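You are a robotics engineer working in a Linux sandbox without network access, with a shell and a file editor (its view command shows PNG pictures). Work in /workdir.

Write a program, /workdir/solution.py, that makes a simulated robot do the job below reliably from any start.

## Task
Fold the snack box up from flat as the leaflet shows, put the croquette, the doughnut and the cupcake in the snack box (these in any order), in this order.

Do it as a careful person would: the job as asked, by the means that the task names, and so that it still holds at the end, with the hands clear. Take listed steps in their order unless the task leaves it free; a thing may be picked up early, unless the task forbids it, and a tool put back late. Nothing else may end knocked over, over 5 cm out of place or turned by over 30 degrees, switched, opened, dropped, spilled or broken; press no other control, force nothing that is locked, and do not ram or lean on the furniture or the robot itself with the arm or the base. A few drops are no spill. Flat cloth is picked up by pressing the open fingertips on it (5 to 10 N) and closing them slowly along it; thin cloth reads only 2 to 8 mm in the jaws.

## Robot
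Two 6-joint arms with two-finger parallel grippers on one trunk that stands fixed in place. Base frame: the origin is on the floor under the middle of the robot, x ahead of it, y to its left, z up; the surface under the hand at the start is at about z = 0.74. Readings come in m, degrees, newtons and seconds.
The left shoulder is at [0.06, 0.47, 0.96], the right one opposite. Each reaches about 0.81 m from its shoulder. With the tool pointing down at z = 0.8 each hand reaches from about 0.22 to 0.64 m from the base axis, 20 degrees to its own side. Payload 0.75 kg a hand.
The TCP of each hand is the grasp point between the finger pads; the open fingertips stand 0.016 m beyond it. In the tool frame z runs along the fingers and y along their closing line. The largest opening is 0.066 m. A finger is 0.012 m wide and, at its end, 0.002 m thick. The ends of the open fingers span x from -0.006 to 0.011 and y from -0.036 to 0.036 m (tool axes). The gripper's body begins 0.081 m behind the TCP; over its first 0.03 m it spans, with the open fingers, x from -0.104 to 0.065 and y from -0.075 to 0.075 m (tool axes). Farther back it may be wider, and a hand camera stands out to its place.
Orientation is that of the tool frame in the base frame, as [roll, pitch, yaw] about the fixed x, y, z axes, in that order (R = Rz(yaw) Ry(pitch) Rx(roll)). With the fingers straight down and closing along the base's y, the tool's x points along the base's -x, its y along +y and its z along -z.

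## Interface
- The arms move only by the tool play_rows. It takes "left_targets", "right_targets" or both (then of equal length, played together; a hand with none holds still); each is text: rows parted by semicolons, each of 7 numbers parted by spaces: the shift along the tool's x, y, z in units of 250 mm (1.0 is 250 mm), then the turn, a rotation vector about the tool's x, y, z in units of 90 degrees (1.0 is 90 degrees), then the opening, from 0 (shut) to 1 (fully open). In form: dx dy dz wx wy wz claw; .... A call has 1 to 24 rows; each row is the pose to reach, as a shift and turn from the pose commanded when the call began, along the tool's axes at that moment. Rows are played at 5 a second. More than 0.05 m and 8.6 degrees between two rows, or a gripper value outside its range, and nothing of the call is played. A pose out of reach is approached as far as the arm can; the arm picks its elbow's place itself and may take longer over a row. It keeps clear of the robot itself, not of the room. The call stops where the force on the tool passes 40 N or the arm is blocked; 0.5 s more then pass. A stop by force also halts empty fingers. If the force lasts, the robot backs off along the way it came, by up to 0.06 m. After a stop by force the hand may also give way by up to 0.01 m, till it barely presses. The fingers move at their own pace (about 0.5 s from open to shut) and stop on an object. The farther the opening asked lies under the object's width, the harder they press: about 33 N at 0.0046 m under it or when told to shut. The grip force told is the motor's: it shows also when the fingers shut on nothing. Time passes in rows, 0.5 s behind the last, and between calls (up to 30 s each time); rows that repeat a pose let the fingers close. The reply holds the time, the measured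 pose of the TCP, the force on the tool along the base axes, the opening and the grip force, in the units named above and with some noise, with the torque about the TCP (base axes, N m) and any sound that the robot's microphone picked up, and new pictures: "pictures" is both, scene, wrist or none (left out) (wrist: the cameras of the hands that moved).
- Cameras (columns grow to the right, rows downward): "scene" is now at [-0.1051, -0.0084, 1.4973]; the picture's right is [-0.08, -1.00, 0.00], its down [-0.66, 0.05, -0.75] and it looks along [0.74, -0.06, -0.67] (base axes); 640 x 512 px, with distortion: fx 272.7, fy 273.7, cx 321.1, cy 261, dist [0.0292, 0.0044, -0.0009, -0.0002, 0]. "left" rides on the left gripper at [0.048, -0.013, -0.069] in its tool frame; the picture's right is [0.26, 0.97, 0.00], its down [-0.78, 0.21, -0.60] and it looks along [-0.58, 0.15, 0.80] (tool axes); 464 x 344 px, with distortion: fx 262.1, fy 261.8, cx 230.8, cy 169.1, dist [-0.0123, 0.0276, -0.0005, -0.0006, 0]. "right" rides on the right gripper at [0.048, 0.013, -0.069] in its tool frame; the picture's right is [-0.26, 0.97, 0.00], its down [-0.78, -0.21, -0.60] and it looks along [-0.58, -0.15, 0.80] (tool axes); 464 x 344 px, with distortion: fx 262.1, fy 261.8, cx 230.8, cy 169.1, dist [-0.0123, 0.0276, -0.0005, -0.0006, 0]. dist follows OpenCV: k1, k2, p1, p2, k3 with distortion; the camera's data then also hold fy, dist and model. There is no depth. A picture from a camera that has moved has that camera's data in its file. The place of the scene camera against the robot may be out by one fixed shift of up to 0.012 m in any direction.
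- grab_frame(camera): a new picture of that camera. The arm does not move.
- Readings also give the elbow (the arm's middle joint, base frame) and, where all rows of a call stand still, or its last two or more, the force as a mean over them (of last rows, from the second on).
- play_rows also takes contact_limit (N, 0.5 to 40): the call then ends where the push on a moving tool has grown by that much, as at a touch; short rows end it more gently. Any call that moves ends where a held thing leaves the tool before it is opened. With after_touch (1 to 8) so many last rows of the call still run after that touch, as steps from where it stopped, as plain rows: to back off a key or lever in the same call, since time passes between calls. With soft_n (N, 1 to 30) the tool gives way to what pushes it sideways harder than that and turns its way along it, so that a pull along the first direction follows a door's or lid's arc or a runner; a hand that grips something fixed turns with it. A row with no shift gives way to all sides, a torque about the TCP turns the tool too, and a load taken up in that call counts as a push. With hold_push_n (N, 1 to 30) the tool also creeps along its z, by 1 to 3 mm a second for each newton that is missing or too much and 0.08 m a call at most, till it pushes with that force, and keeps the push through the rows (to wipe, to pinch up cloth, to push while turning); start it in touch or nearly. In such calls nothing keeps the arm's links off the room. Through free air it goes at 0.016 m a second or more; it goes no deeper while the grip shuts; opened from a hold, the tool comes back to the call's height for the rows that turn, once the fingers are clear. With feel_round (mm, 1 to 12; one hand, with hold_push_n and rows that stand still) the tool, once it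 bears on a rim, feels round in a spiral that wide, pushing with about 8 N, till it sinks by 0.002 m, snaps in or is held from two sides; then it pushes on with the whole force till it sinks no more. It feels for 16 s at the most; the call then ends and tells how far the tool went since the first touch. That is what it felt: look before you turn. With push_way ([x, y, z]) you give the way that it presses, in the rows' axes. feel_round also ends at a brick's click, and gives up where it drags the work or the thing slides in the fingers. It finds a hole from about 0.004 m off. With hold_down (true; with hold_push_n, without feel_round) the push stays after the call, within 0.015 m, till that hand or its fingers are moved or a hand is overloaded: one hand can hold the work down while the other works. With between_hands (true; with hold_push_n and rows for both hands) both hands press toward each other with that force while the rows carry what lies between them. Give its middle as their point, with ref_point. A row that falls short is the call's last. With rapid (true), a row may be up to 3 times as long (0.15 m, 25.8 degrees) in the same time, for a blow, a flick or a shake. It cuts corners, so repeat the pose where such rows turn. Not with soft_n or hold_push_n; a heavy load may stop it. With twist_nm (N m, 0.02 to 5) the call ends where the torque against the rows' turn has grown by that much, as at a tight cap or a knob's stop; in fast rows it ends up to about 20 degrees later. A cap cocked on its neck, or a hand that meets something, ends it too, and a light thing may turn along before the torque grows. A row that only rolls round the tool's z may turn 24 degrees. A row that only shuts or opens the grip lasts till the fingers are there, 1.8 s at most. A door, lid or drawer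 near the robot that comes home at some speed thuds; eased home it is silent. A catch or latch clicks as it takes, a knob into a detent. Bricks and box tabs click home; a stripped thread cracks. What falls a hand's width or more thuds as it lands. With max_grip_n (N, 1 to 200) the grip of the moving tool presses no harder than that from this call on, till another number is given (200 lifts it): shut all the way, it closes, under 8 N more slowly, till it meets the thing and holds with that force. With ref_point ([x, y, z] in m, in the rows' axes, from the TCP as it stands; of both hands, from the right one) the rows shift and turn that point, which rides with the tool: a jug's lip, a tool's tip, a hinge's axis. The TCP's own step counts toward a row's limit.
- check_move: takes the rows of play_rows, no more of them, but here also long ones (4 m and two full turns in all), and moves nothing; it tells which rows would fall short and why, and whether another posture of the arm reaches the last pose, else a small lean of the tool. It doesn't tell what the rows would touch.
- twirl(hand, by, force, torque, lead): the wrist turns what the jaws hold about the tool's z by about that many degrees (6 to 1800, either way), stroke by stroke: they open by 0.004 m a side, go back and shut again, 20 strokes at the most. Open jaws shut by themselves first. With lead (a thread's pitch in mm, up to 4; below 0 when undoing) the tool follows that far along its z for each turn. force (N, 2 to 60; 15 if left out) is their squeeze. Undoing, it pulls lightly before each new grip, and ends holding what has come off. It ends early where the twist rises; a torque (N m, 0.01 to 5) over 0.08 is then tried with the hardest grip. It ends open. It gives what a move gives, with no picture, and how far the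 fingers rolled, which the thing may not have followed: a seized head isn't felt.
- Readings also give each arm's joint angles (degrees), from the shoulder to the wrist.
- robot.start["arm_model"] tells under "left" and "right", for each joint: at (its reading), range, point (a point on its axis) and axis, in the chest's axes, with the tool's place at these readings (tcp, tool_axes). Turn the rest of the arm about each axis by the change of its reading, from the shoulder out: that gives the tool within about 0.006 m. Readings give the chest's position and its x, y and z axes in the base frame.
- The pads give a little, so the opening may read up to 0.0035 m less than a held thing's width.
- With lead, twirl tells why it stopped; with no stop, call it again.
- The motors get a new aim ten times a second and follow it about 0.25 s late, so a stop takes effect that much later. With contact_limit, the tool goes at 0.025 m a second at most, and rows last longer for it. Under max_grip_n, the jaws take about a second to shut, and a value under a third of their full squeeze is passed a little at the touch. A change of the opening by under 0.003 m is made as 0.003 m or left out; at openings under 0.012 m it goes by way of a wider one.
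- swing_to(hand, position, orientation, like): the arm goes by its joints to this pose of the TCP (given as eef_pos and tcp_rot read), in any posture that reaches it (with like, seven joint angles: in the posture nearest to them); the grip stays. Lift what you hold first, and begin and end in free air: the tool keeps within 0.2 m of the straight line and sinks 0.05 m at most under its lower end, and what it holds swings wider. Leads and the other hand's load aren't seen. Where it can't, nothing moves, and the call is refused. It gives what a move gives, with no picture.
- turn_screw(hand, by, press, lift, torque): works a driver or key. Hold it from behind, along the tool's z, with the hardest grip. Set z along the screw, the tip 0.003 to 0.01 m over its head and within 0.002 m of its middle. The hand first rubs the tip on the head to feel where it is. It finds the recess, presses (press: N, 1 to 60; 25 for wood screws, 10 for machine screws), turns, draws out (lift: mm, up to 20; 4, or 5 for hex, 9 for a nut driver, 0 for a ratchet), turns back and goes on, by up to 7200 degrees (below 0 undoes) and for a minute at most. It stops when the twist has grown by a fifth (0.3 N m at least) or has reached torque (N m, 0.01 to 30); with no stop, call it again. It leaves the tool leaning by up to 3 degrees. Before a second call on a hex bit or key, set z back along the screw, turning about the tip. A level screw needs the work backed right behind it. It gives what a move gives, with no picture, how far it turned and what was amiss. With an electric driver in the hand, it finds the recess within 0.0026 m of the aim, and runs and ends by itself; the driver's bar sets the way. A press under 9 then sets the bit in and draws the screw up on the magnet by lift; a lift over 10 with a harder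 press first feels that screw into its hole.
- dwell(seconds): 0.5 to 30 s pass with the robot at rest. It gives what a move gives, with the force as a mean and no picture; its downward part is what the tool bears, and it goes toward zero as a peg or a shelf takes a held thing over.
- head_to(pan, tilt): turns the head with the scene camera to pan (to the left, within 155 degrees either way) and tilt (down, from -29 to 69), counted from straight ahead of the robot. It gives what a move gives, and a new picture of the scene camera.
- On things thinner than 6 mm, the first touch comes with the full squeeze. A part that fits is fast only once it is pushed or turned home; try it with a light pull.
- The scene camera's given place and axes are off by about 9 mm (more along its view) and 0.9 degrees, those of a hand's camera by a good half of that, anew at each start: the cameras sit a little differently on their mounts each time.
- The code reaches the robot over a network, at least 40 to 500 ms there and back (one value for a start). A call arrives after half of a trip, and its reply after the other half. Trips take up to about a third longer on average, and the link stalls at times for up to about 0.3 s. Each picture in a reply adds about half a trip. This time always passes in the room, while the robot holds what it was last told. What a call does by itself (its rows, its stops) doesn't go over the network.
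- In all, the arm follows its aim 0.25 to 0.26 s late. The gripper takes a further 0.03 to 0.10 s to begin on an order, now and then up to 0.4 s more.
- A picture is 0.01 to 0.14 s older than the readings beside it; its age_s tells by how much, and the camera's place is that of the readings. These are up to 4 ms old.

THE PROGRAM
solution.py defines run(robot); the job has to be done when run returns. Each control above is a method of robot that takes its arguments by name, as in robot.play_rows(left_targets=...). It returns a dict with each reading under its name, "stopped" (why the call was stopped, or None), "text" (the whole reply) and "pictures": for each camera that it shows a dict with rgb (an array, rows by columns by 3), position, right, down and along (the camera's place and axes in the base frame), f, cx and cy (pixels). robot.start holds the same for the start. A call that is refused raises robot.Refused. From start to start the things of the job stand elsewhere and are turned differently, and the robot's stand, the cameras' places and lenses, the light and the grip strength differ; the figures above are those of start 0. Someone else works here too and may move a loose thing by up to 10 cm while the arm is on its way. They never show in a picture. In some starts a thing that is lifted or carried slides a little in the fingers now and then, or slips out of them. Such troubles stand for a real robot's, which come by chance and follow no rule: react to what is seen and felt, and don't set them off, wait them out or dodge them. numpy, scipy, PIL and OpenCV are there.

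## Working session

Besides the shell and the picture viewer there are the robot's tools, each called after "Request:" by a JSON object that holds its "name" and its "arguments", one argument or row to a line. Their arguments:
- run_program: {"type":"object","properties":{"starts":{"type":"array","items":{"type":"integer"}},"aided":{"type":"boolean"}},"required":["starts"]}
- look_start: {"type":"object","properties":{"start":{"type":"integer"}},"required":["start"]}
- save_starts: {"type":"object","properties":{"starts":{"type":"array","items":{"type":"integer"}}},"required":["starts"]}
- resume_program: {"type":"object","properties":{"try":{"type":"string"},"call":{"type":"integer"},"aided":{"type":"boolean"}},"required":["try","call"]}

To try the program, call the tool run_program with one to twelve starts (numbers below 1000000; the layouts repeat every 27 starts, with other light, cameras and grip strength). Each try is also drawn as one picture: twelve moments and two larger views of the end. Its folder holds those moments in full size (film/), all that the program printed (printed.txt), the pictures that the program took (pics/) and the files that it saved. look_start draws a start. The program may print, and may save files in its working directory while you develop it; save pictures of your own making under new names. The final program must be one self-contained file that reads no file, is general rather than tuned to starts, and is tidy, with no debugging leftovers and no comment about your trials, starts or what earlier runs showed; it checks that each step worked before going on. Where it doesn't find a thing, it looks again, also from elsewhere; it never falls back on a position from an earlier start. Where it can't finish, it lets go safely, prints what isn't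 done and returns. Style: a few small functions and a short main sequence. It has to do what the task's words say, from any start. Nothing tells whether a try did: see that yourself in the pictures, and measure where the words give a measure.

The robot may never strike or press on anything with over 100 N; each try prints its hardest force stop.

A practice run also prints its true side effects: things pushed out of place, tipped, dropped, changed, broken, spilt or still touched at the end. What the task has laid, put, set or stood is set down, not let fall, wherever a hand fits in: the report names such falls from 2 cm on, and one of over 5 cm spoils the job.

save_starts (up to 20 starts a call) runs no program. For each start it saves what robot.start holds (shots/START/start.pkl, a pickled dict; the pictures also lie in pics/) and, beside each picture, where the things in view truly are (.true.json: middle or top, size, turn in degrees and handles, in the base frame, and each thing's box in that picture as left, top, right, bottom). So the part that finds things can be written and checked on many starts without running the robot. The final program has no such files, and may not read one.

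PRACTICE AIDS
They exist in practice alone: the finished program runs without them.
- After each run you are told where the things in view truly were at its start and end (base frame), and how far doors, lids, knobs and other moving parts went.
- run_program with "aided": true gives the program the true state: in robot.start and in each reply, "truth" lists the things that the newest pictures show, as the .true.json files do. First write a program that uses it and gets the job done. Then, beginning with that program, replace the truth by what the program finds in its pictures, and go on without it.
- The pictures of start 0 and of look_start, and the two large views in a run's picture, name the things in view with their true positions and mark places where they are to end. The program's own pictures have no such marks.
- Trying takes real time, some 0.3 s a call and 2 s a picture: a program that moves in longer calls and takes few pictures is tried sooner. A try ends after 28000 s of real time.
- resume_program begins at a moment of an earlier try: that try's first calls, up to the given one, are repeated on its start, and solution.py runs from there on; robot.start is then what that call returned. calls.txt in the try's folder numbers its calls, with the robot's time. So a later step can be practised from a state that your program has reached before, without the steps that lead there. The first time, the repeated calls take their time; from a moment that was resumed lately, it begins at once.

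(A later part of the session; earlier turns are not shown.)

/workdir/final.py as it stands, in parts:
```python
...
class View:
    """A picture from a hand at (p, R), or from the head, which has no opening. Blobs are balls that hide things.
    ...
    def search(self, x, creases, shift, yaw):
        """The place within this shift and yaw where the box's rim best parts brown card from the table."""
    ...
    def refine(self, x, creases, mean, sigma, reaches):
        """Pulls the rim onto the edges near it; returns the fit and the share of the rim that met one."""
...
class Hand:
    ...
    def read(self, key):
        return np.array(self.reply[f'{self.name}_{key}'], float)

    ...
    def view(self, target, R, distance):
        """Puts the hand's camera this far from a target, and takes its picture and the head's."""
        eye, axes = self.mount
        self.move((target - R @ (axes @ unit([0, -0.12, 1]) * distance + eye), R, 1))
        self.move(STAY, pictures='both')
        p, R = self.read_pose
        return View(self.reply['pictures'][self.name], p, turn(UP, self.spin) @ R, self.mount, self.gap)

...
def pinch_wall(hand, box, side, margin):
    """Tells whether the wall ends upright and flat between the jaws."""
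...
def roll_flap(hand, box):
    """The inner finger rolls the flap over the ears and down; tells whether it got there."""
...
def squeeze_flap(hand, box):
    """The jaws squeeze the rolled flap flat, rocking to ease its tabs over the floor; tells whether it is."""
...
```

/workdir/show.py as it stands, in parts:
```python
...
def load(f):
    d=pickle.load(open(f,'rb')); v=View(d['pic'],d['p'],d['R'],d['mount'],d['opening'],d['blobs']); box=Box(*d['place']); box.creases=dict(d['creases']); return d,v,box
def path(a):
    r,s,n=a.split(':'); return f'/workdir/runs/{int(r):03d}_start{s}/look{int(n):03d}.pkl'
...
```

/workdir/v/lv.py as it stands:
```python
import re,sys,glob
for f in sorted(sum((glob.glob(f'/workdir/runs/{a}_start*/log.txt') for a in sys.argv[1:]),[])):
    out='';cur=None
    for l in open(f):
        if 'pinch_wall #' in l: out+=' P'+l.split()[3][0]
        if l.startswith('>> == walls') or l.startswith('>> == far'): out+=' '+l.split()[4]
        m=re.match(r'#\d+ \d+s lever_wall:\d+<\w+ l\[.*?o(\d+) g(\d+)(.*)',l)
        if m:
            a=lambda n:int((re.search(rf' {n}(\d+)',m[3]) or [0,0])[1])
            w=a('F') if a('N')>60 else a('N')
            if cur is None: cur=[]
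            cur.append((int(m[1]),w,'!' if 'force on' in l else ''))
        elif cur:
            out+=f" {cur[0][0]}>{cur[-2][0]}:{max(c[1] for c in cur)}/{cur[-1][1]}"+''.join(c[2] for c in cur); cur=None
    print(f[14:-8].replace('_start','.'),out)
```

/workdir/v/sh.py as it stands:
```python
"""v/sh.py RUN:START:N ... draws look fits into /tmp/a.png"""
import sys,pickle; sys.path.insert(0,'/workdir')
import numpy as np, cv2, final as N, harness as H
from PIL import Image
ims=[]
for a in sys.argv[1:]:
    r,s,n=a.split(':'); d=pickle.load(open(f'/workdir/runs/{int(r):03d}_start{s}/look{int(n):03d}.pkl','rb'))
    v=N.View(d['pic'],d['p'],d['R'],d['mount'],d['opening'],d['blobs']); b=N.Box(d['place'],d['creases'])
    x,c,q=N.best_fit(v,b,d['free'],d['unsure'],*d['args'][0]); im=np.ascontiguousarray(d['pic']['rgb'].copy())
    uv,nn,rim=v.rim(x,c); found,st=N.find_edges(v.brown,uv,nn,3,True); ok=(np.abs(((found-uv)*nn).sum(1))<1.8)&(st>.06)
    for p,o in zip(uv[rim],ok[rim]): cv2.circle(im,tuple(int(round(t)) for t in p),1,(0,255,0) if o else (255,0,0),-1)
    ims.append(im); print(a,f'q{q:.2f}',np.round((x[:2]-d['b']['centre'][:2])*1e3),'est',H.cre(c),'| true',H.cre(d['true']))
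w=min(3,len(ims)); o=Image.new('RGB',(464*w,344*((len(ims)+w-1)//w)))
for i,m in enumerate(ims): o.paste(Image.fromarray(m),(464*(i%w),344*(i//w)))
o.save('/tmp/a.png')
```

Request:
{"name": "run_program", "arguments": {
  "starts": [11,12,16,17,18,19,20,22],
  "aided": true
}}

```text
start 11: the program ran to its end; ended at 930 s after 607 calls; force stops 0; side effects: none; picture: runs/077_start11/film.png
truly, at the start (base frame, m): snack box middle [0.377, 0.148, 0.741], turned -56.0 degrees; croquette middle [0.54, -0.245, 0.759], turned -63.0 degrees; snack box inside top [0.38, 0.15, 0.743], turned -56.0 degrees; doughnut middle [0.464, -0.283, 0.756], turned -63.0 degrees; cupcake middle [0.385, -0.323, 0.763], turned -63.0 degrees; snack box front wall middle [0.302, 0.097, 0.741], turned to 0.0 degrees (shut 90.0, open 0.0); snack box right front ear middle [0.372, -0.005, 0.741], turned to 0.0 degrees (shut 90.0, open 0.0); snack box right outer wall middle [0.446, 0.046, 0.741], turned to 0.0 degrees (shut 90.0, open 0.0); snack box right wall top middle [0.461, 0.023, 0.741], turned to 0.0 degrees (shut 90.0, open 0.0); snack box right inner wall middle [0.476, 0.001, 0.741], turned to 0.0 degrees (shut 90.0, open 0.0); cake tray middle [0.464, -0.283, 0.746], turned -63.0 degrees; snack box back wall middle [0.452, 0.198, 0.741], turned to 0.0 degrees (shut 90.0, open 0.0); snack box right back ear middle [0.521, 0.095, 0.741], turned to 0.0 degrees (shut 90.0, open 0.0); snack box left front ear middle [0.234, 0.201, 0.741], turned to 0.0 degrees (shut 90.0, open 0.0); snack box left outer wall middle [0.309, 0.249, 0.741], turned to 0.0 degrees (shut 90.0, open 0.0); snack box left wall top middle [0.294, 0.272, 0.741], turned to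 0.0 degrees (shut 90.0, open 0.0)
truly, at the end (base frame, m): snack box middle [0.387, 0.049, 0.741], turned 168.0 degrees; croquette middle [0.382, 0.052, 0.758], turned 78.0 degrees; snack box inside top [0.386, 0.045, 0.743], turned 168.0 degrees; doughnut middle [0.438, 0.041, 0.755], turned -102.0 degrees; cupcake middle [0.33, 0.062, 0.762], turned -99.0 degrees; cake tray middle [0.464, -0.283, 0.746], turned -63.0 degrees; snack box front wall middle [0.401, 0.114, 0.766], turned to 89.4 degrees (shut 90.0, open 0.0); snack box right wall top middle [0.294, 0.068, 0.789], turned to 92.4 degrees (shut 90.0, open 0.0); snack box right outer wall middle [0.29, 0.069, 0.766], turned to 89.4 degrees (shut 90.0, open 0.0); snack box right inner wall middle [0.297, 0.067, 0.766], turned to 86.7 degrees (shut 90.0, open 0.0); snack box left front ear middle [0.488, 0.066, 0.765], turned to 89.6 degrees (shut 90.0, open 0.0); snack box left wall top middle [0.48, 0.029, 0.79], turned to 80.4 degrees (shut 90.0, open 0.0); snack box back wall middle [0.373, -0.016, 0.766], turned to 90.3 degrees (shut 90.0, open 0.0); snack box left inner wall middle [0.476, 0.03, 0.767], turned to 98.6 degrees (shut 90.0, open 0.0); snack box left outer wall middle [0.483, 0.028, 0.766], turned to 89.5 degrees (shut 90.0, open 0.0)
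truly, parts that move: snack box front wall turns from 90 (shut) to 0 (open) degrees: 0 at the start, 0 to 142.6 on the way, 89.4 at the end; snack box right front ear turns from 90 (shut) to 0 (open) degrees: 0 at the start, -13.1 to 140.7 on the way, 89.5 at the end; snack box right outer wall turns from 90 (shut) to 0 (open) degrees: 0 at the start, 0 to 90.9 on the way, 89.4 at the end; snack box right wall top turns from 90 (shut) to 0 (open) degrees: 0 at the start, 0 to 99.2 on the way, 92.4 at the end; snack box right inner wall turns from 90 (shut) to 0 (open) degrees: 0 at the start, 0 to 109.7 on the way, 86.7 at the end; snack box back wall turns from 90 (shut) to 0 (open) degrees: 0 at the start, 0 to 130 on the way, 90.3 at the end; snack box right back ear turns from 90 (shut) to 0 (open) degrees: 0 at the start, -0.2 to 134.9 on the way, 89.6 at the end; snack box left front ear turns from 90 (shut) to 0 (open) degrees: 0 at the start, -13.1 to 132.3 on the way, 89.6 at the end

start 12: the program ran to its end; ended at 1025 s after 636 calls; force stops 0; side effects: none; picture: runs/077_start12/film.png
truly, at the start (base frame, m): snack box middle [0.386, 0.219, 0.741], turned 126.0 degrees; croquette middle [0.472, -0.147, 0.759], turned 43.0 degrees; snack box inside top [0.383, 0.217, 0.743], turned 126.0 degrees; doughnut middle [0.53, -0.209, 0.756], turned 43.0 degrees; cupcake middle [0.59, -0.274, 0.763], turned 43.0 degrees; snack box back wall middle [0.313, 0.166, 0.741], turned to 0.0 degrees (shut 90.0, open 0.0); snack box left outer wall middle [0.459, 0.121, 0.741], turned to 0.0 degrees (shut 90.0, open 0.0); snack box left back ear middle [0.388, 0.066, 0.741], turned to 0.0 degrees (shut 90.0, open 0.0); snack box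 front wall middle [0.459, 0.273, 0.741], turned to 0.0 degrees (shut 90.0, open 0.0); snack box left wall top middle [0.475, 0.099, 0.741], turned to 0.0 degrees (shut 90.0, open 0.0); snack box right outer wall middle [0.314, 0.318, 0.741], turned to 0.0 degrees (shut 90.0, open 0.0); snack box left front ear middle [0.532, 0.172, 0.741], turned to 0.0 degrees (shut 90.0, open 0.0); snack box left inner wall middle [0.491, 0.077, 0.741], turned to 0.0 degrees (shut 90.0, open 0.0); cake tray middle [0.53, -0.209, 0.746], turned 43.0 degrees; snack box right back ear middle [0.241, 0.267, 0.741], turned to 0.0 degrees (shut 90.0, open 0.0); snack box right wall top middle [0.298, 0.34, 0.741], turned to 0.0 degrees (shut 90.0, open 0.0)
truly, at the end (base frame, m): snack box middle [0.375, 0.033, 0.741], turned 2.0 degrees; croquette middle [0.374, 0.033, 0.758], turned 93.0 degrees; snack box inside top [0.375, 0.037, 0.743], turned 2.0 degrees; doughnut middle [0.324, 0.03, 0.755], turned 17.0 degrees; cupcake middle [0.43, 0.036, 0.762], turned 28.0 degrees; snack box back wall middle [0.373, 0.1, 0.766], turned to 89.5 degrees (shut 90.0, open 0.0); cake tray middle [0.529, -0.21, 0.746], turned 43.0 degrees; snack box right back ear middle [0.469, 0.074, 0.765], turned to 89.6 degrees (shut 90.0, open 0.0); snack box left wall top middle [0.28, 0.029, 0.79], turned to 82.6 degrees (shut 90.0, open 0.0); snack box left inner wall middle [0.284, 0.03, 0.767], turned to 96.5 degrees (shut 90.0, open 0.0); snack box left outer wall middle [0.277, 0.029, 0.766], turned to 89.4 degrees (shut 90.0, open 0.0); snack box front wall middle [0.378, -0.033, 0.766], turned to 90.3 degrees (shut 90.0, open 0.0); snack box right wall top middle [0.471, 0.037, 0.789], turned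 to 90.7 degrees (shut 90.0, open 0.0); snack box right inner wall middle [0.467, 0.037, 0.766], turned to 88.4 degrees (shut 90.0, open 0.0); snack box right outer wall middle [0.474, 0.037, 0.766], turned to 89.4 degrees (shut 90.0, open 0.0); snack box leaflet middle [0.714, 0.247, 0.873], turned -99.0 degrees
truly, parts that move: snack box back wall turns from 90 (shut) to 0 (open) degrees: 0 at the start, 0 to 145.1 on the way, 89.5 at the end; snack box left outer wall turns from 90 (shut) to 0 (open) degrees: 0 at the start, 0 to 90.7 on the way, 89.4 at the end; snack box left back ear turns from 90 (shut) to 0 (open) degrees: 0 at the start, -19.3 to 132.2 on the way, 89.6 at the end; snack box front wall turns from 90 (shut) to 0 (open) degrees: 0 at the start, 0 to 129 on the way, 90.3 at the end; snack box left wall top turns from 90 (shut) to 0 (open) degrees: 0 at the start, -0.1 to 99.5 on the way, 82.6 at the end; snack box right outer wall turns from 90 (shut) to 0 (open) degrees: 0 at the start, 0 to 90.6 on the way, 89.4 at the end; snack box left front ear turns from 90 (shut) to 0 (open) degrees: 0 at the start, 0 to 142.7 on the way, 89.6 at the end; snack box left inner wall turns from 90 (shut) to 0 (open) degrees: 0 at the start, 0 to 107 on the way, 96.5 at the end

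start 16: the program ran to its end; ended at 935 s after 612 calls; force stops 1, the hardest at 40 N; side effects: none; picture: runs/077_start16/film.png
truly, at the start (base frame, m): snack box middle [0.371, 0.198, 0.741], turned 84.0 degrees; croquette middle [0.377, -0.23, 0.759], turned 78.0 degrees; snack box inside top [0.367, 0.199, 0.743], turned 84.0 degrees; doughnut middle [0.46, -0.247, 0.756], turned 78.0 degrees; cupcake middle [0.546, -0.265, 0.763], turned 78.0 degrees; snack box left outer wall middle [0.357, 0.077, 0.741], turned to 0.0 degrees (shut 90.0, open 0.0); snack box back wall middle [0.281, 0.209, 0.741], turned to 0.0 degrees (shut 90.0, open 0.0); snack box left back ear middle [0.268, 0.085, 0.741], turned to 0.0 degrees (shut 90.0, open 0.0); snack box left wall top middle [0.354, 0.05, 0.741], turned to 0.0 degrees (shut 90.0, open 0.0); snack box left inner wall middle [0.351, 0.023, 0.741], turned to 0.0 degrees (shut 90.0, open 0.0); snack box front wall middle [0.461, 0.188, 0.741], turned to 0.0 degrees (shut 90.0, open 0.0); snack box left front ear middle [0.446, 0.065, 0.741], turned to 0.0 degrees (shut 90.0, open 0.0); snack box right outer wall middle [0.385, 0.32, 0.741], turned to 0.0 degrees (shut 90.0, open 0.0); snack box right back ear middle [0.296, 0.332, 0.741], turned to 0.0 degrees (shut 90.0, open 0.0); cake tray middle [0.46, -0.247, 0.746], turned 78.0 degrees; snack box right wall top middle [0.388, 0.347, 0.741], turned to 0.0 degrees (shut 90.0, open 0.0)
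truly, at the end (base frame, m): snack box middle [0.378, 0.03, 0.741], turned 1.0 degrees; croquette middle [0.379, 0.032, 0.758], turned 89.0 degrees; snack box inside top [0.378, 0.034, 0.743], turned 1.0 degrees; doughnut middle [0.328, 0.027, 0.755], turned 56.0 degrees; cupcake middle [0.442, 0.034, 0.762], turned 66.0 degrees; cake tray middle [0.46, -0.248, 0.746], turned 78.0 degrees; snack box back wall middle [0.376, 0.097, 0.766], turned to 89.5 degrees (shut 90.0, open 0.0); snack box left wall top middle [0.283, 0.028, 0.79], turned to 82.9 degrees (shut 90.0, open 0.0); snack box right back ear middle [0.472, 0.07, 0.765], turned to 89.6 degrees (shut 90.0, open 0.0); snack box front wall middle [0.379, -0.036, 0.766], turned to 89.5 degrees (shut 90.0, open 0.0); snack box left inner wall middle [0.286, 0.028, 0.767], turned to 96.2 degrees (shut 90.0, open 0.0); snack box left outer wall middle [0.279, 0.028, 0.766], turned to 89.4 degrees (shut 90.0, open 0.0); snack box right wall top middle [0.473, 0.032, 0.79], turned to 88.5 degrees (shut 90.0, open 0.0); snack box right inner wall middle [0.469, 0.032, 0.766], turned to 90.7 degrees (shut 90.0, open 0.0); snack box right outer wall middle [0.476, 0.032, 0.766], turned to 89.4 degrees (shut 90.0, open 0.0)
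truly, parts that move: snack box left outer wall turns from 90 (shut) to 0 (open) degrees: 0 at the start, 0 to 90.7 on the way, 89.4 at the end; snack box back wall turns from 90 (shut) to 0 (open) degrees: 0 at the start, 0 to 143.9 on the way, 89.5 at the end; snack box left back ear turns from 90 (shut) to 0 (open) degrees: 0 at the start, -16.3 to 135.4 on the way, 89.6 at the end; snack box left wall top turns from 90 (shut) to 0 (open) degrees: 0 at the start, -0.1 to 99.1 on the way, 82.9 at the end; snack box left inner wall turns from 90 (shut) to 0 (open) degrees: 0 at the start, 0 to 105.8 on the way, 96.2 at the end; snack box front wall turns from 90 (shut) to 0 (open) degrees: 0 at the start, 0 to 127.9 on the way, 89.5 at the end; snack box left front ear turns from 90 (shut) to 0 (open) degrees: 0 at the start, 0 to 140.2 on the way, 89.6 at the end; snack box right outer wall turns from 90 (shut) to 0 (open) degrees: 0 at the start, 0 to 90.6 on the way, 89.4 at the end

start 17: the program ran to its end; ended at 964 s after 614 calls; force stops 0; side effects: none; picture: runs/077_start17/film.png
truly, at the start (base frame, m): snack box middle [0.484, 0.116, 0.741], turned -87.0 degrees; croquette middle [0.368, -0.198, 0.759], turned 84.0 degrees; snack box inside top [0.488, 0.116, 0.743], turned -87.0 degrees; doughnut middle [0.452, -0.208, 0.756], turned 84.0 degrees; cupcake middle [0.54, -0.218, 0.763], turned 84.0 degrees; snack box front wall middle [0.393, 0.111, 0.741], turned to 0.0 degrees (shut 90.0, open 0.0); snack box left front ear middle [0.388, 0.235, 0.741], turned to 0.0 degrees (shut 90.0, open 0.0); cake tray middle [0.452, -0.208, 0.746], turned 84.0 degrees; snack box right front ear middle [0.402, -0.013, 0.741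], turned to 0.0 degrees (shut 90.0, open 0.0); snack box left outer wall middle [0.477, 0.238, 0.741], turned to 0.0 degrees (shut 90.0, open 0.0); snack box left wall top middle [0.476, 0.266, 0.741], turned to 0.0 degrees (shut 90.0, open 0.0); snack box right outer wall middle [0.491, -0.006, 0.741], turned to 0.0 degrees (shut 90.0, open 0.0); snack box left inner wall middle [0.475, 0.293, 0.741], turned to 0.0 degrees (shut 90.0, open 0.0); snack box right wall top middle [0.492, -0.034, 0.741], turned to 0.0 degrees (shut 90.0, open 0.0); snack box back wall middle [0.575, 0.121, 0.741], turned to 0.0 degrees (shut 90.0, open 0.0); snack box right inner wall middle [0.494, -0.06, 0.741], turned to 0.0 degrees (shut 90.0, open 0.0)
truly, at the end (base frame, m): snack box middle [0.425, 0.019, 0.741], turned 178.0 degrees; croquette middle [0.422, 0.022, 0.758], turned 87.0 degrees; snack box inside top [0.425, 0.015, 0.743], turned 178.0 degrees; doughnut middle [0.369, 0.021, 0.755], turned 47.0 degrees; cupcake middle [0.488, 0.029, 0.762], turned 52.0 degrees; cake tray middle [0.452, -0.208, 0.746], turned 84.0 degrees; snack box front wall middle [0.428, 0.086, 0.766], turned to 89.4 degrees (shut 90.0, open 0.0); snack box right wall top middle [0.33, 0.023, 0.79], turned to 87.5 degrees (shut 90.0, open 0.0); snack box back wall middle [0.422, -0.047, 0.766], turned to 90.7 degrees (shut 90.0, open 0.0); snack box right outer wall middle [0.326, 0.023, 0.766], turned to 89.4 degrees (shut 90.0, open 0.0); snack box right inner wall middle [0.333, 0.023, 0.766], turned to 91.7 degrees (shut 90.0, open 0.0); snack box left front ear middle [0.521, 0.053, 0.765], turned to 89.6 degrees (shut 90.0, open 0.0)
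truly, parts that move: snack box front wall turns from 90 (shut) to 0 (open) degrees: 0 at the start, 0 to 143.1 on the way, 89.4 at the end; snack box left front ear turns from 90 (shut) to 0 (open) degrees: 0 at the start, -14 to 136.7 on the way, 89.6 at the end; snack box right front ear turns from 90 (shut) to 0 (open) degrees: 0 at the start, -14 to 136.3 on the way, 89.6 at the end; snack box left outer wall turns from 90 (shut) to 0 (open) degrees: 0 at the start, 0 to 90.6 on the way, 89.4 at the end; snack box left wall top turns from 90 (shut) to 0 (open) degrees: 0 at the start, -0.1 to 99.9 on the way, 93.1 at the end; snack box right outer wall turns from 90 (shut) to 0 (open) degrees: 0 at the start, 0 to 90.9 on the way, 89.4 at the end; snack box left inner wall turns from 90 (shut) to 0 (open) degrees: 0 at the start, 0 to 108.8 on the way, 86 at the end; snack box right wall top turns from 90 (shut) to 0 (open) degrees: 0 at the start, 0 to 99.2 on the way, 87.5 at the end

start 18: the program ran to its end; ended at 926 s after 626 calls; force stops 1, the hardest at 40 N; side effects: none; picture: runs/077_start18/film.png
truly, at the start (base frame, m): snack box middle [0.419, 0.167, 0.741], turned 84.0 degrees; croquette middle [0.496, -0.311, 0.759], turned 173.0 degrees; snack box inside top [0.415, 0.168, 0.743], turned 84.0 degrees; doughnut middle [0.506, -0.227, 0.756], turned 173.0 degrees; cupcake middle [0.516, -0.14, 0.763], turned 173.0 degrees; snack box back wall middle [0.329, 0.176, 0.741], turned to 0.0 degrees (shut 90.0, open 0.0); snack box left outer wall middle [0.407, 0.045, 0.741], turned to 0.0 degrees (shut 90.0, open 0.0); snack box left back ear middle [0.318, 0.052, 0.741], turned to 0.0 degrees (shut 90.0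, open 0.0); snack box front wall middle [0.51, 0.158, 0.741], turned to 0.0 degrees (shut 90.0, open 0.0); snack box right outer wall middle [0.431, 0.289, 0.741], turned to 0.0 degrees (shut 90.0, open 0.0); cake tray middle [0.506, -0.227, 0.746], turned 173.0 degrees; snack box right back ear middle [0.343, 0.3, 0.741], turned to 0.0 degrees (shut 90.0, open 0.0); snack box left wall top middle [0.405, 0.018, 0.741], turned to 0.0 degrees (shut 90.0, open 0.0); snack box right wall top middle [0.434, 0.316, 0.741], turned to 0.0 degrees (shut 90.0, open 0.0); snack box left inner wall middle [0.402, -0.009, 0.741], turned to 0.0 degrees (shut 90.0, open 0.0); snack box left front ear middle [0.496, 0.035, 0.741], turned to 0.0 degrees (shut 90.0, open 0.0)
truly, at the end (base frame, m): snack box middle [0.395, 0.011, 0.741], turned -2.0 degrees; croquette middle [0.393, 0.011, 0.758], turned -93.0 degrees; snack box inside top [0.395, 0.015, 0.743], turned -2.0 degrees; doughnut middle [0.45, 0.009, 0.755], turned 144.0 degrees; cupcake middle [0.339, 0.012, 0.762], turned 132.0 degrees; cake tray middle [0.506, -0.227, 0.746], turned 173.0 degrees; snack box back wall middle [0.398, 0.078, 0.766], turned to 89.5 degrees (shut 90.0, open 0.0); snack box front wall middle [0.393, -0.055, 0.766], turned to 90.7 degrees (shut 90.0, open 0.0); snack box left wall top middle [0.3, 0.015, 0.789], turned to 93.1 degrees (shut 90.0, open 0.0); snack box left inner wall middle [0.304, 0.015, 0.766], turned to 86.1 degrees (shut 90.0, open 0.0); snack box left outer wall middle [0.297, 0.015, 0.766], turned to 89.4 degrees (shut 90.0, open 0.0); snack box right wall top middle [0.49, 0.008, 0.79], turned to 88.4 degrees (shut 90.0, open 0.0)
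truly, parts that move: snack box back wall turns from 90 (shut) to 0 (open) degrees: 0 at the start, 0 to 144.1 on the way, 89.5 at the end; snack box left outer wall turns from 90 (shut) to 0 (open) degrees: 0 at the start, 0 to 90.7 on the way, 89.4 at the end; snack box left back ear turns from 90 (shut) to 0 (open) degrees: 0 at the start, -16.9 to 134.5 on the way, 89.5 at the end; snack box front wall turns from 90 (shut) to 0 (open) degrees: 0 at the start, 0 to 129.2 on the way, 90.7 at the end; snack box right outer wall turns from 90 (shut) to 0 (open) degrees: 0 at the start, 0 to 90.6 on the way, 89.4 at the end; snack box right back ear turns from 90 (shut) to 0 (open) degrees: 0 at the start, -16.9 to 133.6 on the way, 89.6 at the end; snack box left wall top turns from 90 (shut) to 0 (open) degrees: 0 at the start, -0.1 to 98.9 on the way, 93.1 at the end; snack box right wall top turns from 90 (shut) to 0 (open) degrees: 0 at the start, 0 to 99.7 on the way, 88.4 at the end

start 19: the program ran to its end; ended at 1019 s after 660 calls; force stops 0; side effects: none; picture: runs/077_start19/film.png
truly, at the start (base frame, m): snack box middle [0.494, 0.197, 0.741], turned -80.0 degrees; croquette middle [0.455, -0.187, 0.759], turned 33.0 degrees; snack box inside top [0.498, 0.198, 0.743], turned -80.0 degrees; doughnut middle [0.501, -0.258, 0.756], turned 33.0 degrees; cupcake middle [0.549, -0.332, 0.763], turned 33.0 degrees; cake tray middle [0.501, -0.258, 0.746], turned 33.0 degrees; snack box front wall middle [0.404, 0.182, 0.741], turned to 0.0 degrees (shut 90.0, open 0.0); snack box right front ear middle [0.427, 0.059, 0.741], turned to 0.0 degrees (shut 90.0, open 0.0); snack box right inner wall middle [0.524, 0.023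, 0.741], turned to 0.0 degrees (shut 90.0, open 0.0); snack box right wall top middle [0.519, 0.049, 0.741], turned to 0.0 degrees (shut 90.0, open 0.0); snack box left front ear middle [0.384, 0.304, 0.741], turned to 0.0 degrees (shut 90.0, open 0.0); snack box right outer wall middle [0.514, 0.076, 0.741], turned to 0.0 degrees (shut 90.0, open 0.0); snack box left outer wall middle [0.473, 0.318, 0.741], turned to 0.0 degrees (shut 90.0, open 0.0); snack box left wall top middle [0.468, 0.345, 0.741], turned to 0.0 degrees (shut 90.0, open 0.0); snack box back wall middle [0.583, 0.212, 0.741], turned to 0.0 degrees (shut 90.0, open 0.0); snack box right back ear middle [0.603, 0.09, 0.741], turned to 0.0 degrees (shut 90.0, open 0.0)
truly, at the end (base frame, m): snack box middle [0.404, 0.043, 0.741], turned 177.0 degrees; croquette middle [0.402, 0.047, 0.758], turned 86.0 degrees; snack box inside top [0.403, 0.039, 0.743], turned 177.0 degrees; doughnut middle [0.352, 0.046, 0.755], turned 2.0 degrees; cupcake middle [0.459, 0.051, 0.762], turned 12.0 degrees; cake tray middle [0.501, -0.258, 0.746], turned 33.0 degrees; snack box front wall middle [0.407, 0.11, 0.766], turned to 89.5 degrees (shut 90.0, open 0.0); snack box right wall top middle [0.308, 0.048, 0.79], turned to 86.2 degrees (shut 90.0, open 0.0); snack box right inner wall middle [0.312, 0.048, 0.766], turned to 92.9 degrees (shut 90.0, open 0.0); snack box right outer wall middle [0.305, 0.048, 0.766], turned to 89.4 degrees (shut 90.0, open 0.0); snack box left front ear middle [0.501, 0.075, 0.765], turned to 89.6 degrees (shut 90.0, open 0.0); snack box back wall middle [0.4, -0.023, 0.766], turned to 90.3 degrees (shut 90.0, open 0.0); snack box left wall top middle [0.499, 0.038, 0.79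], turned to 90.0 degrees (shut 90.0, open 0.0); snack box left inner wall middle [0.495, 0.038, 0.766], turned to 89.2 degrees (shut 90.0, open 0.0); snack box left outer wall middle [0.502, 0.038, 0.766], turned to 89.4 degrees (shut 90.0, open 0.0)
truly, parts that move: snack box front wall turns from 90 (shut) to 0 (open) degrees: 0 at the start, 0 to 144.1 on the way, 89.5 at the end; snack box right front ear turns from 90 (shut) to 0 (open) degrees: 0 at the start, -16.9 to 137.9 on the way, 89.5 at the end; snack box right inner wall turns from 90 (shut) to 0 (open) degrees: 0 at the start, 0 to 98.9 on the way, 92.9 at the end; snack box right wall top turns from 90 (shut) to 0 (open) degrees: 0 at the start, -0.1 to 99.5 on the way, 86.2 at the end; snack box left front ear turns from 90 (shut) to 0 (open) degrees: 0 at the start, -16.9 to 141.6 on the way, 89.6 at the end; snack box right outer wall turns from 90 (shut) to 0 (open) degrees: 0 at the start, 0 to 91.2 on the way, 89.4 at the end; snack box left outer wall turns from 90 (shut) to 0 (open) degrees: 0 at the start, 0 to 90.6 on the way, 89.4 at the end; snack box left wall top turns from 90 (shut) to 0 (open) degrees: 0 at the start, -0.1 to 99.2 on the way, 90 at the end

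start 20: the program ran to its end; ended at 1062 s after 650 calls; force stops 1, the hardest at 40 N; side effects: none; picture: runs/077_start20/film.png
truly, at the start (base frame, m): snack box middle [0.471, 0.186, 0.741], turned -76.0 degrees; croquette middle [0.548, -0.37, 0.759], turned -170.0 degrees; snack box inside top [0.475, 0.187, 0.743], turned -76.0 degrees; doughnut middle [0.533, -0.287, 0.756], turned -170.0 degrees; cupcake middle [0.517, -0.2, 0.763], turned -170.0 degrees; snack box front wall middle [0.383, 0.165, 0.741], turned to 0.0 degrees (shut 90.0, open 0.0); cake tray middle [0.533, -0.287, 0.746], turned -170.0 degrees; snack box right front ear middle [0.413, 0.044, 0.741], turned to 0.0 degrees (shut 90.0, open 0.0); snack box left front ear middle [0.355, 0.286, 0.741], turned to 0.0 degrees (shut 90.0, open 0.0); snack box right outer wall middle [0.499, 0.067, 0.741], turned to 0.0 degrees (shut 90.0, open 0.0); snack box right wall top middle [0.506, 0.04, 0.741], turned to 0.0 degrees (shut 90.0, open 0.0); snack box left outer wall middle [0.442, 0.305, 0.741], turned to 0.0 degrees (shut 90.0, open 0.0); snack box right inner wall middle [0.512, 0.014, 0.741], turned to 0.0 degrees (shut 90.0, open 0.0); snack box left wall top middle [0.436, 0.332, 0.741], turned to 0.0 degrees (shut 90.0, open 0.0); snack box back wall middle [0.559, 0.207, 0.741], turned to 0.0 degrees (shut 90.0, open 0.0); snack box left inner wall middle [0.429, 0.358, 0.741], turned to 0.0 degrees (shut 90.0, open 0.0)
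truly, at the end (base frame, m): snack box middle [0.387, 0.043, 0.741], turned 178.0 degrees; croquette middle [0.383, 0.042, 0.758], turned -89.0 degrees; snack box inside top [0.387, 0.039, 0.743], turned 178.0 degrees; doughnut middle [0.438, 0.045, 0.755], turned 169.0 degrees; cupcake middle [0.328, 0.047, 0.762], turned 160.0 degrees; cake tray middle [0.533, -0.287, 0.746], turned -170.0 degrees; snack box front wall middle [0.389, 0.11, 0.766], turned to 89.5 degrees (shut 90.0, open 0.0); snack box right wall top middle [0.292, 0.046, 0.79], turned to 87.4 degrees (shut 90.0, open 0.0); snack box right inner wall middle [0.296, 0.046, 0.766], turned to 91.7 degrees (shut 90.0, open 0.0); snack box right outer wall middle [0.289, 0.046, 0.766], turned to 89.4 degrees (shut 90.0, open 0.0); snack box left front ear middle [0.484, 0.078, 0.765], turned to 89.6 degrees (shut 90.0, open 0.0); snack box left wall top middle [0.482, 0.04, 0.789], turned to 93.2 degrees (shut 90.0, open 0.0); snack box back wall middle [0.385, -0.023, 0.766], turned to 90.3 degrees (shut 90.0, open 0.0); snack box left inner wall middle [0.479, 0.04, 0.766], turned to 85.9 degrees (shut 90.0, open 0.0); snack box left outer wall middle [0.486, 0.04, 0.766], turned to 89.4 degrees (shut 90.0, open 0.0)
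truly, parts that move: snack box front wall turns from 90 (shut) to 0 (open) degrees: 0 at the start, 0 to 144.1 on the way, 89.5 at the end; snack box right front ear turns from 90 (shut) to 0 (open) degrees: 0 at the start, -16.8 to 139.4 on the way, 89.6 at the end; snack box left front ear turns from 90 (shut) to 0 (open) degrees: 0 at the start, -16.8 to 137.9 on the way, 89.6 at the end; snack box right outer wall turns from 90 (shut) to 0 (open) degrees: 0 at the start, 0 to 91.3 on the way, 89.4 at the end; snack box right wall top turns from 90 (shut) to 0 (open) degrees: 0 at the start, -0.1 to 99.5 on the way, 87.4 at the end; snack box left outer wall turns from 90 (shut) to 0 (open) degrees: 0 at the start, 0 to 90.6 on the way, 89.4 at the end; snack box right inner wall turns from 90 (shut) to 0 (open) degrees: 0 at the start, 0 to 99.8 on the way, 91.7 at the end; snack box left wall top turns from 90 (shut) to 0 (open) degrees: 0 at the start, 0 to 99.8 on the way, 93.2 at the end

start 22: the program ran to its end; ended at 1017 s after 662 calls; force stops 1, the hardest at 40 N; side effects: none; picture: runs/077_start22/film.png
truly, at the start (base frame, m): snack box middle [0.453, 0.175, 0.741], turned 97.0 degrees; croquette middle [0.428, -0.378, 0.759], turned 144.0 degrees; snack box inside top [0.449, 0.174, 0.743], turned 97.0 degrees; doughnut middle [0.479, -0.31, 0.756], turned 144.0 degrees; cupcake middle [0.531, -0.239, 0.763], turned 144.0 degrees; cake tray middle [0.479, -0.31, 0.746], turned 144.0 degrees; snack box left back ear middle [0.381, 0.04, 0.741], turned to 0.0 degrees (shut 90.0, open 0.0); snack box back wall middle [0.363, 0.163, 0.741], turned to 0.0 degrees (shut 90.0, open 0.0); snack box left outer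 wall middle [0.469, 0.054, 0.741], turned to 0.0 degrees (shut 90.0, open 0.0); snack box left wall top middle [0.473, 0.026, 0.741], turned to 0.0 degrees (shut 90.0, open 0.0); snack box left inner wall middle [0.476, 0.0, 0.741], turned to 0.0 degrees (shut 90.0, open 0.0); snack box right back ear middle [0.349, 0.287, 0.741], turned to 0.0 degrees (shut 90.0, open 0.0); snack box left front ear middle [0.558, 0.063, 0.741], turned to 0.0 degrees (shut 90.0, open 0.0); snack box right outer wall middle [0.437, 0.296, 0.741], turned to 0.0 degrees (shut 90.0, open 0.0); snack box front wall middle [0.543, 0.187, 0.741], turned to 0.0 degrees (shut 90.0, open 0.0); snack box right wall top middle [0.434, 0.324, 0.741], turned to 0.0 degrees (shut 90.0, open 0.0)
truly, at the end (base frame, m): snack box middle [0.389, 0.027, 0.741], turned -1.0 degrees; croquette middle [0.388, 0.025, 0.758], turned -91.0 degrees; snack box inside top [0.389, 0.031, 0.743], turned -1.0 degrees; doughnut middle [0.448, 0.026, 0.755], turned 123.0 degrees; cupcake middle [0.337, 0.025, 0.762], turned 119.0 degrees; cake tray middle [0.479, -0.31, 0.746], turned 144.0 degrees; snack box back wall middle [0.39, 0.094, 0.766], turned to 89.5 degrees (shut 90.0, open 0.0); snack box left wall top middle [0.294, 0.028, 0.79], turned to 81.5 degrees (shut 90.0, open 0.0); snack box front wall middle [0.389, -0.04, 0.766], turned to 90.1 degrees (shut 90.0, open 0.0); snack box left inner wall middle [0.298, 0.028, 0.767], turned to 97.5 degrees (shut 90.0, open 0.0); snack box left outer wall middle [0.291, 0.028, 0.766], turned to 89.5 degrees (shut 90.0, open 0.0); snack box right back ear middle [0.485, 0.063, 0.765], turned to 89.6 degrees (shut 90.0, open 0.0); snack box right wall top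 middle [0.485, 0.026, 0.79], turned to 85.3 degrees (shut 90.0, open 0.0); snack box right inner wall middle [0.481, 0.026, 0.766], turned to 93.9 degrees (shut 90.0, open 0.0); snack box right outer wall middle [0.488, 0.026, 0.766], turned to 89.4 degrees (shut 90.0, open 0.0)
truly, parts that move: snack box left back ear turns from 90 (shut) to 0 (open) degrees: 0 at the start, -14.4 to 134.4 on the way, 89.6 at the end; snack box back wall turns from 90 (shut) to 0 (open) degrees: 0 at the start, 0 to 143.3 on the way, 89.5 at the end; snack box left outer wall turns from 90 (shut) to 0 (open) degrees: 0 at the start, 0 to 90.7 on the way, 89.5 at the end; snack box left wall top turns from 90 (shut) to 0 (open) degrees: 0 at the start, 0 to 99.2 on the way, 81.5 at the end; snack box left inner wall turns from 90 (shut) to 0 (open) degrees: 0 at the start, 0 to 108 on the way, 97.5 at the end; snack box right back ear turns from 90 (shut) to 0 (open) degrees: 0 at the start, -14.4 to 142 on the way, 89.6 at the end; snack box left front ear turns from 90 (shut) to 0 (open) degrees: 0 at the start, 0 to 141.6 on the way, 89.6 at the end; snack box right outer wall turns from 90 (shut) to 0 (open) degrees: 0 at the start, 0 to 90.6 on the way, 89.4 at the end
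```

```bash
cd /workdir; cp final.py final_077.py; cat > s.sh <<'EOF'
# s.sh RUN : one line per start: held/true wall angles, clicks, retries, stops
for r in runs/$1_start*; do echo -n "$(basename $r | sed s/_start/./): "; grep "held [0-9]" $r/out.txt | awk '{printf "%.0f/%.0f ",$2,$4}'; echo -n "clicks $(grep -o click $r/log.txt | wc -l) thud $(grep -o thud $r/log.txt | wc -l) ears $(grep -c sweep_ear\ # $r/out.txt) rolls $(grep -c roll_flap\ # $r/out.txt) reach $(grep -c 'out of reach' $r/log.txt) "; grep "force on\|pinch_wall.* 0.0\|roll_flap.* 0.0\|squeeze_flap.* 0.0\|FAILED\|CRASH" $r/out.txt | sed 's/ \[.*//; s/ [lr]\[.*//' | tr -s ' ' | tr '\n' ';'; grep -h "look#" $r/log.txt | sed 's/.*look#\([0-9]*\).* q\([0-9.]*\).*/\1 \2/' | awk '$2<0.73{printf " q%s:%s",$1,$2}'; echo; done
EOF
chmod +x s.sh; ./s.sh 077; python3 v/lv.py 077; grep -h "^== roll" runs/077_start*/out.txt | grep -o "s[lr][0-9]* i[lr][0-9]*" | sort | uniq | tr '\n' ' '
```

```text
077.11: 89/86 89/87 88/85 clicks 4 thud 0 ears 4 rolls 2 reach 0 
077.12: 89/89 89/89 88/88 clicks 4 thud 0 ears 4 rolls 2 reach 0 
077.16: 89/88 89/89 89/88 clicks 4 thud 0 ears 4 rolls 2 reach 0  ! #468 728s settle:515<carry;
077.17: 89/88 89/90 89/88 clicks 4 thud 0 ears 4 rolls 2 reach 0 
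077.18: 88/86 89/88 89/86 clicks 4 thud 0 ears 4 rolls 2 reach 0  ! #120 192s lever_wall:665<fold_long_wall;
077.19: 89/90 89/91 89/91 clicks 4 thud 0 ears 4 rolls 2 reach 0  q345:0.54 q393:0.66
077.20: 89/88 89/89 89/88 clicks 4 thud 0 ears 4 rolls 2 reach 0  ! #121 205s lever_wall:658<fold_long_wall; ! #347 579s squeeze_flap:973<lock_flap; q374:0.60 q376:0.59 q419:0.66 q445:0.61
077.22: 89/88 89/89 89/88 clicks 4 thud 0 ears 4 rolls 2 reach 0  pinch_wall #86 0.0 o15; ! #144 235s lever_wall:658<fold_long_wall; ! #511 799s squeeze_flap:973<lock_flap;
077.11  57>51:34/15 56>49:50/25 P1 50>49:32/13 57>49:41/20 P1 294s
077.12  52>50:32/13 60>46:7/7 57>51:41/20 P1 57>55:34/15 52>49:48/24 P1 354s
077.16  55>52:32/13 56>51:47/23 P1 57>55:34/15 53>48:44/21 P1 302s
077.17  54>51:32/14 59>55:49/24 P1 57>54:34/14 52>50:46/23 P1 312s
077.18  58>56:36/16 52>48:48/23 P1 55>53:34/14! 56>49:44/21 P1 287s
077.19  54>52:32/14 55>49:45/21 P1 57>54:34/15 54>48:46/22 P1 295s
077.20  54>52:32/14 58>51:46/22 P1 51>51:0/0! 61>58:36/16 54>49:49/25 P1 359s
077.22  49>48:20/8 55>53:41/19 P0 P1 55>53:11/0! 57>54:34/15 57>53:50/25 P1 378s
sr81 il94 sr81 ir98 sr82 ir97 sr83 il88 sr83 il91 sr83 ir96 sr86 il89 sr86 ir93 sr87 il86 sr87 ir92 sr88 il86 sr92 il99 sr93 il91 sr93 ir86 
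```

```bash
cd /workdir; python3 v/sh.py 77:19:345 77:19:393 77:20:374 77:20:376 77:20:419 77:20:445
```

```text
77:19:345 q0.54 [29. -1.] est F90 N88 or90 sr82 ir99 eFr90 eNr90 | true F90 N88 or89 sr86 ir93 eNl-4
77:19:393 q0.66 [21. -1.] est F90 N88 or90 sr82 ir99 eFl80 eFr90 eNl83 eNr90 | true F91 N89 or89 sr86 ir93 eFl84 eNl83
77:20:374 q0.60 [16. 12.] est F90 N88 or90 sr82 ir99 eFr90 eNr90 | true F89 N88 or89 sr87 ir92 eFr90 eNr90
77:20:376 q0.59 [12. 13.] est F90 N88 or90 sr82 ir99 eFr90 eNr90 | true F89 N88 or89 sr87 ir92 eFr90 eNl-4 eNr90
77:20:419 q0.66 [15.  3.] est F90 N88 or90 sr82 ir99 eFr90 eNl80 eNr90 | true F92 N89 or89 sr87 ir92 eNl80
77:20:445 q0.61 [12. -3.] est F90 N88 or90 sr82 ir99 eFl80 eFr90 eNl83 eNr90 | true F92 N89 or89 sr87 ir92 eFl85 eNl80
```

View /tmp/a.png

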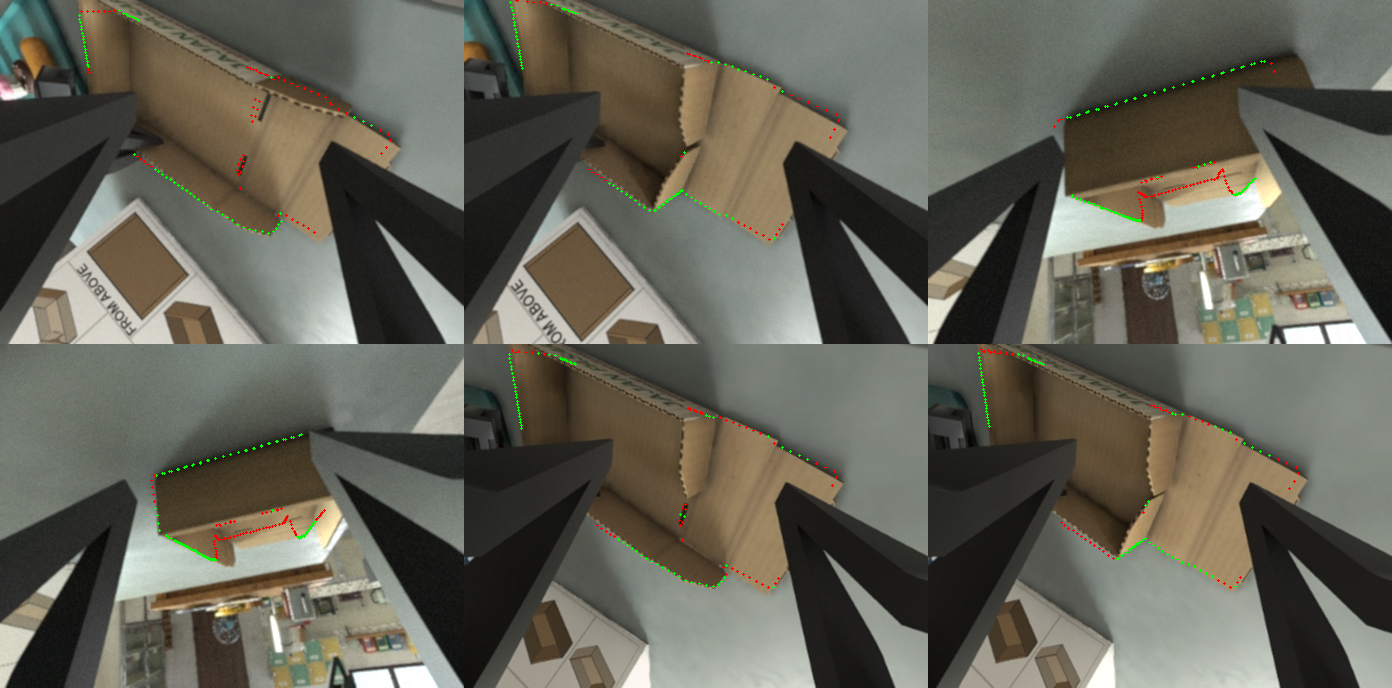

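```bash
cd /workdir; cat > v/rs.py <<'EOF'
import sys,glob,pickle,re,time; sys.path.insert(0,'/workdir')
import numpy as np, final as N
from multiprocessing import Pool
old=N.fit_box
def make(n,spread,reaches0,mix,good=.93):
  def fit_box(view, box, free, shift, yaw):
    def creases(x): return {**box.creases, **dict(zip(free, x[7:]))}
    tilt, reaches = 2.5, reaches0
    sigma = np.array([0.02, 0.02, 10, 0.006, tilt, tilt, 0.01] + [15] * len(free))
    x = mean = np.r_[view.search(np.r_[box.place, 0, 0, 0, 0], box.creases, shift, yaw), [box.creases[f] for f in free]]
    best_merit, best, best_share, noise = -1, x, 0, np.random.default_rng(0)
    for attempt in range(n):
        x, share = view.refine(x, creases, mean, sigma, reaches if attempt%2==0 or not mix else reaches[mix:])
        merit = share - 0.005 * (((x - mean) / sigma)[3:] ** 2).sum()
        if merit > best_merit: best_merit, best, best_share = merit, x, share
        if best_share > good or attempt > 2 and best_share < 0.4: break
        x = (mean if attempt % 2 else best) + noise.normal(size=len(x)) * sigma * spread * (attempt > 0)
        x[:7] = view.search(x[:7], creases(x), 0.03, 5)
    return best, creases(best), best_share
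  return fit_box
sp=lambda n:np.array([0,0,.3,.5,.8,.8,0]+[.3]*n)
class Sp:
    def __rmul__(s,o): return o*sp(len(o)-7)
    __array_ufunc__=None
V={'old':old,'A':make(16,Sp(),(16,10,6,4,3),0),'B':make(16,Sp(),(16,10,6,4,3),1),'C':make(16,Sp(),(16,10,6,4,3),2)}
def one(f):
    d=pickle.load(open(f,'rb'))
    v=N.View(d['pic'],d['p'],d['R'],d['mount'],d['opening'],d['blobs']); out=[]
    for k,fn in V.items():
        t=time.time(); x,c,q=fn(v,N.Box(d['place'],d['creases']),d['free'],*d['args'][0])
        out.append((q,np.linalg.norm(x[:2]-d['b']['centre'][:2])*1e3,time.time()-t))
    return f[14:-4],out
fs=[]
for l in sorted(glob.glob('/workdir/runs/07[567]_start*/log.txt')):
    if '076_start12' in l: continue
    for m in re.finditer(r'look#(\d+).* q([0-9.]+)',open(l).read()):
        if float(m[2])<.84: fs.append(l.replace('log.txt',f'look{int(m[1]):03d}.pkl'))
rows=Pool(2).map(one,fs); a=np.array([r[1] for r in rows]); print(len(a))
for i,k in enumerate(V): print(k,'q mean %.3f <.72: %d <.8: %d err mean %.1f >12: %d t %.1f'%(a[:,i,0].mean(),(a[:,i,0]<.72).sum(),(a[:,i,0]<.8).sum(),a[:,i,1].mean(),(a[:,i,1]>12).sum(),a[:,i,2].mean()))
for r in rows:
    if min(o[0] for o in r[1])<.72: print(r[0],' '.join(f'{o[0]:.2f}/{o[1]:.0f}' for o in r[1]))
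EOF
time OMP_NUM_THREADS=1 python3 v/rs.py
```

```text
42
old q mean 0.745 <.72: 14 <.8: 27 err mean 11.4 >12: 15 t 1.0
A q mean 0.789 <.72: 6 <.8: 21 err mean 8.9 >12: 9 t 1.2
B q mean 0.792 <.72: 6 <.8: 22 err mean 9.2 >12: 9 t 1.1
C q mean 0.798 <.72: 7 <.8: 19 err mean 9.4 >12: 9 t 1.0
075_start1/look448 0.63/11 0.90/1 0.90/1 0.90/1
075_start3/look385 0.68/4 0.66/4 0.66/4 0.67/4
075_start3/look387 0.66/4 0.66/4 0.66/4 0.66/4
075_start5/look333 0.64/3 0.63/3 0.66/3 0.66/3
075_start8/look338 0.67/15 0.89/7 0.89/7 0.89/7
076_start11/look514 0.71/22 0.72/22 0.72/22 0.72/22
076_start13/look329 0.59/13 0.59/13 0.59/13 0.59/12
076_start15/look401 0.67/26 0.87/6 0.88/6 0.86/6
077_start19/look345 0.54/29 0.57/24 0.55/27 0.55/26
077_start19/look393 0.66/21 0.90/13 0.92/12 0.66/22
077_start20/look374 0.60/20 0.93/4 0.93/4 0.93/4
077_start20/look376 0.59/18 0.97/2 0.97/2 0.97/2
077_start20/look419 0.66/15 0.86/8 0.90/7 0.94/7
077_start20/look445 0.61/12 0.89/5 0.90/5 0.89/6
real	1m45.736s
user	3m2.945s
sys	0m0.909s
```

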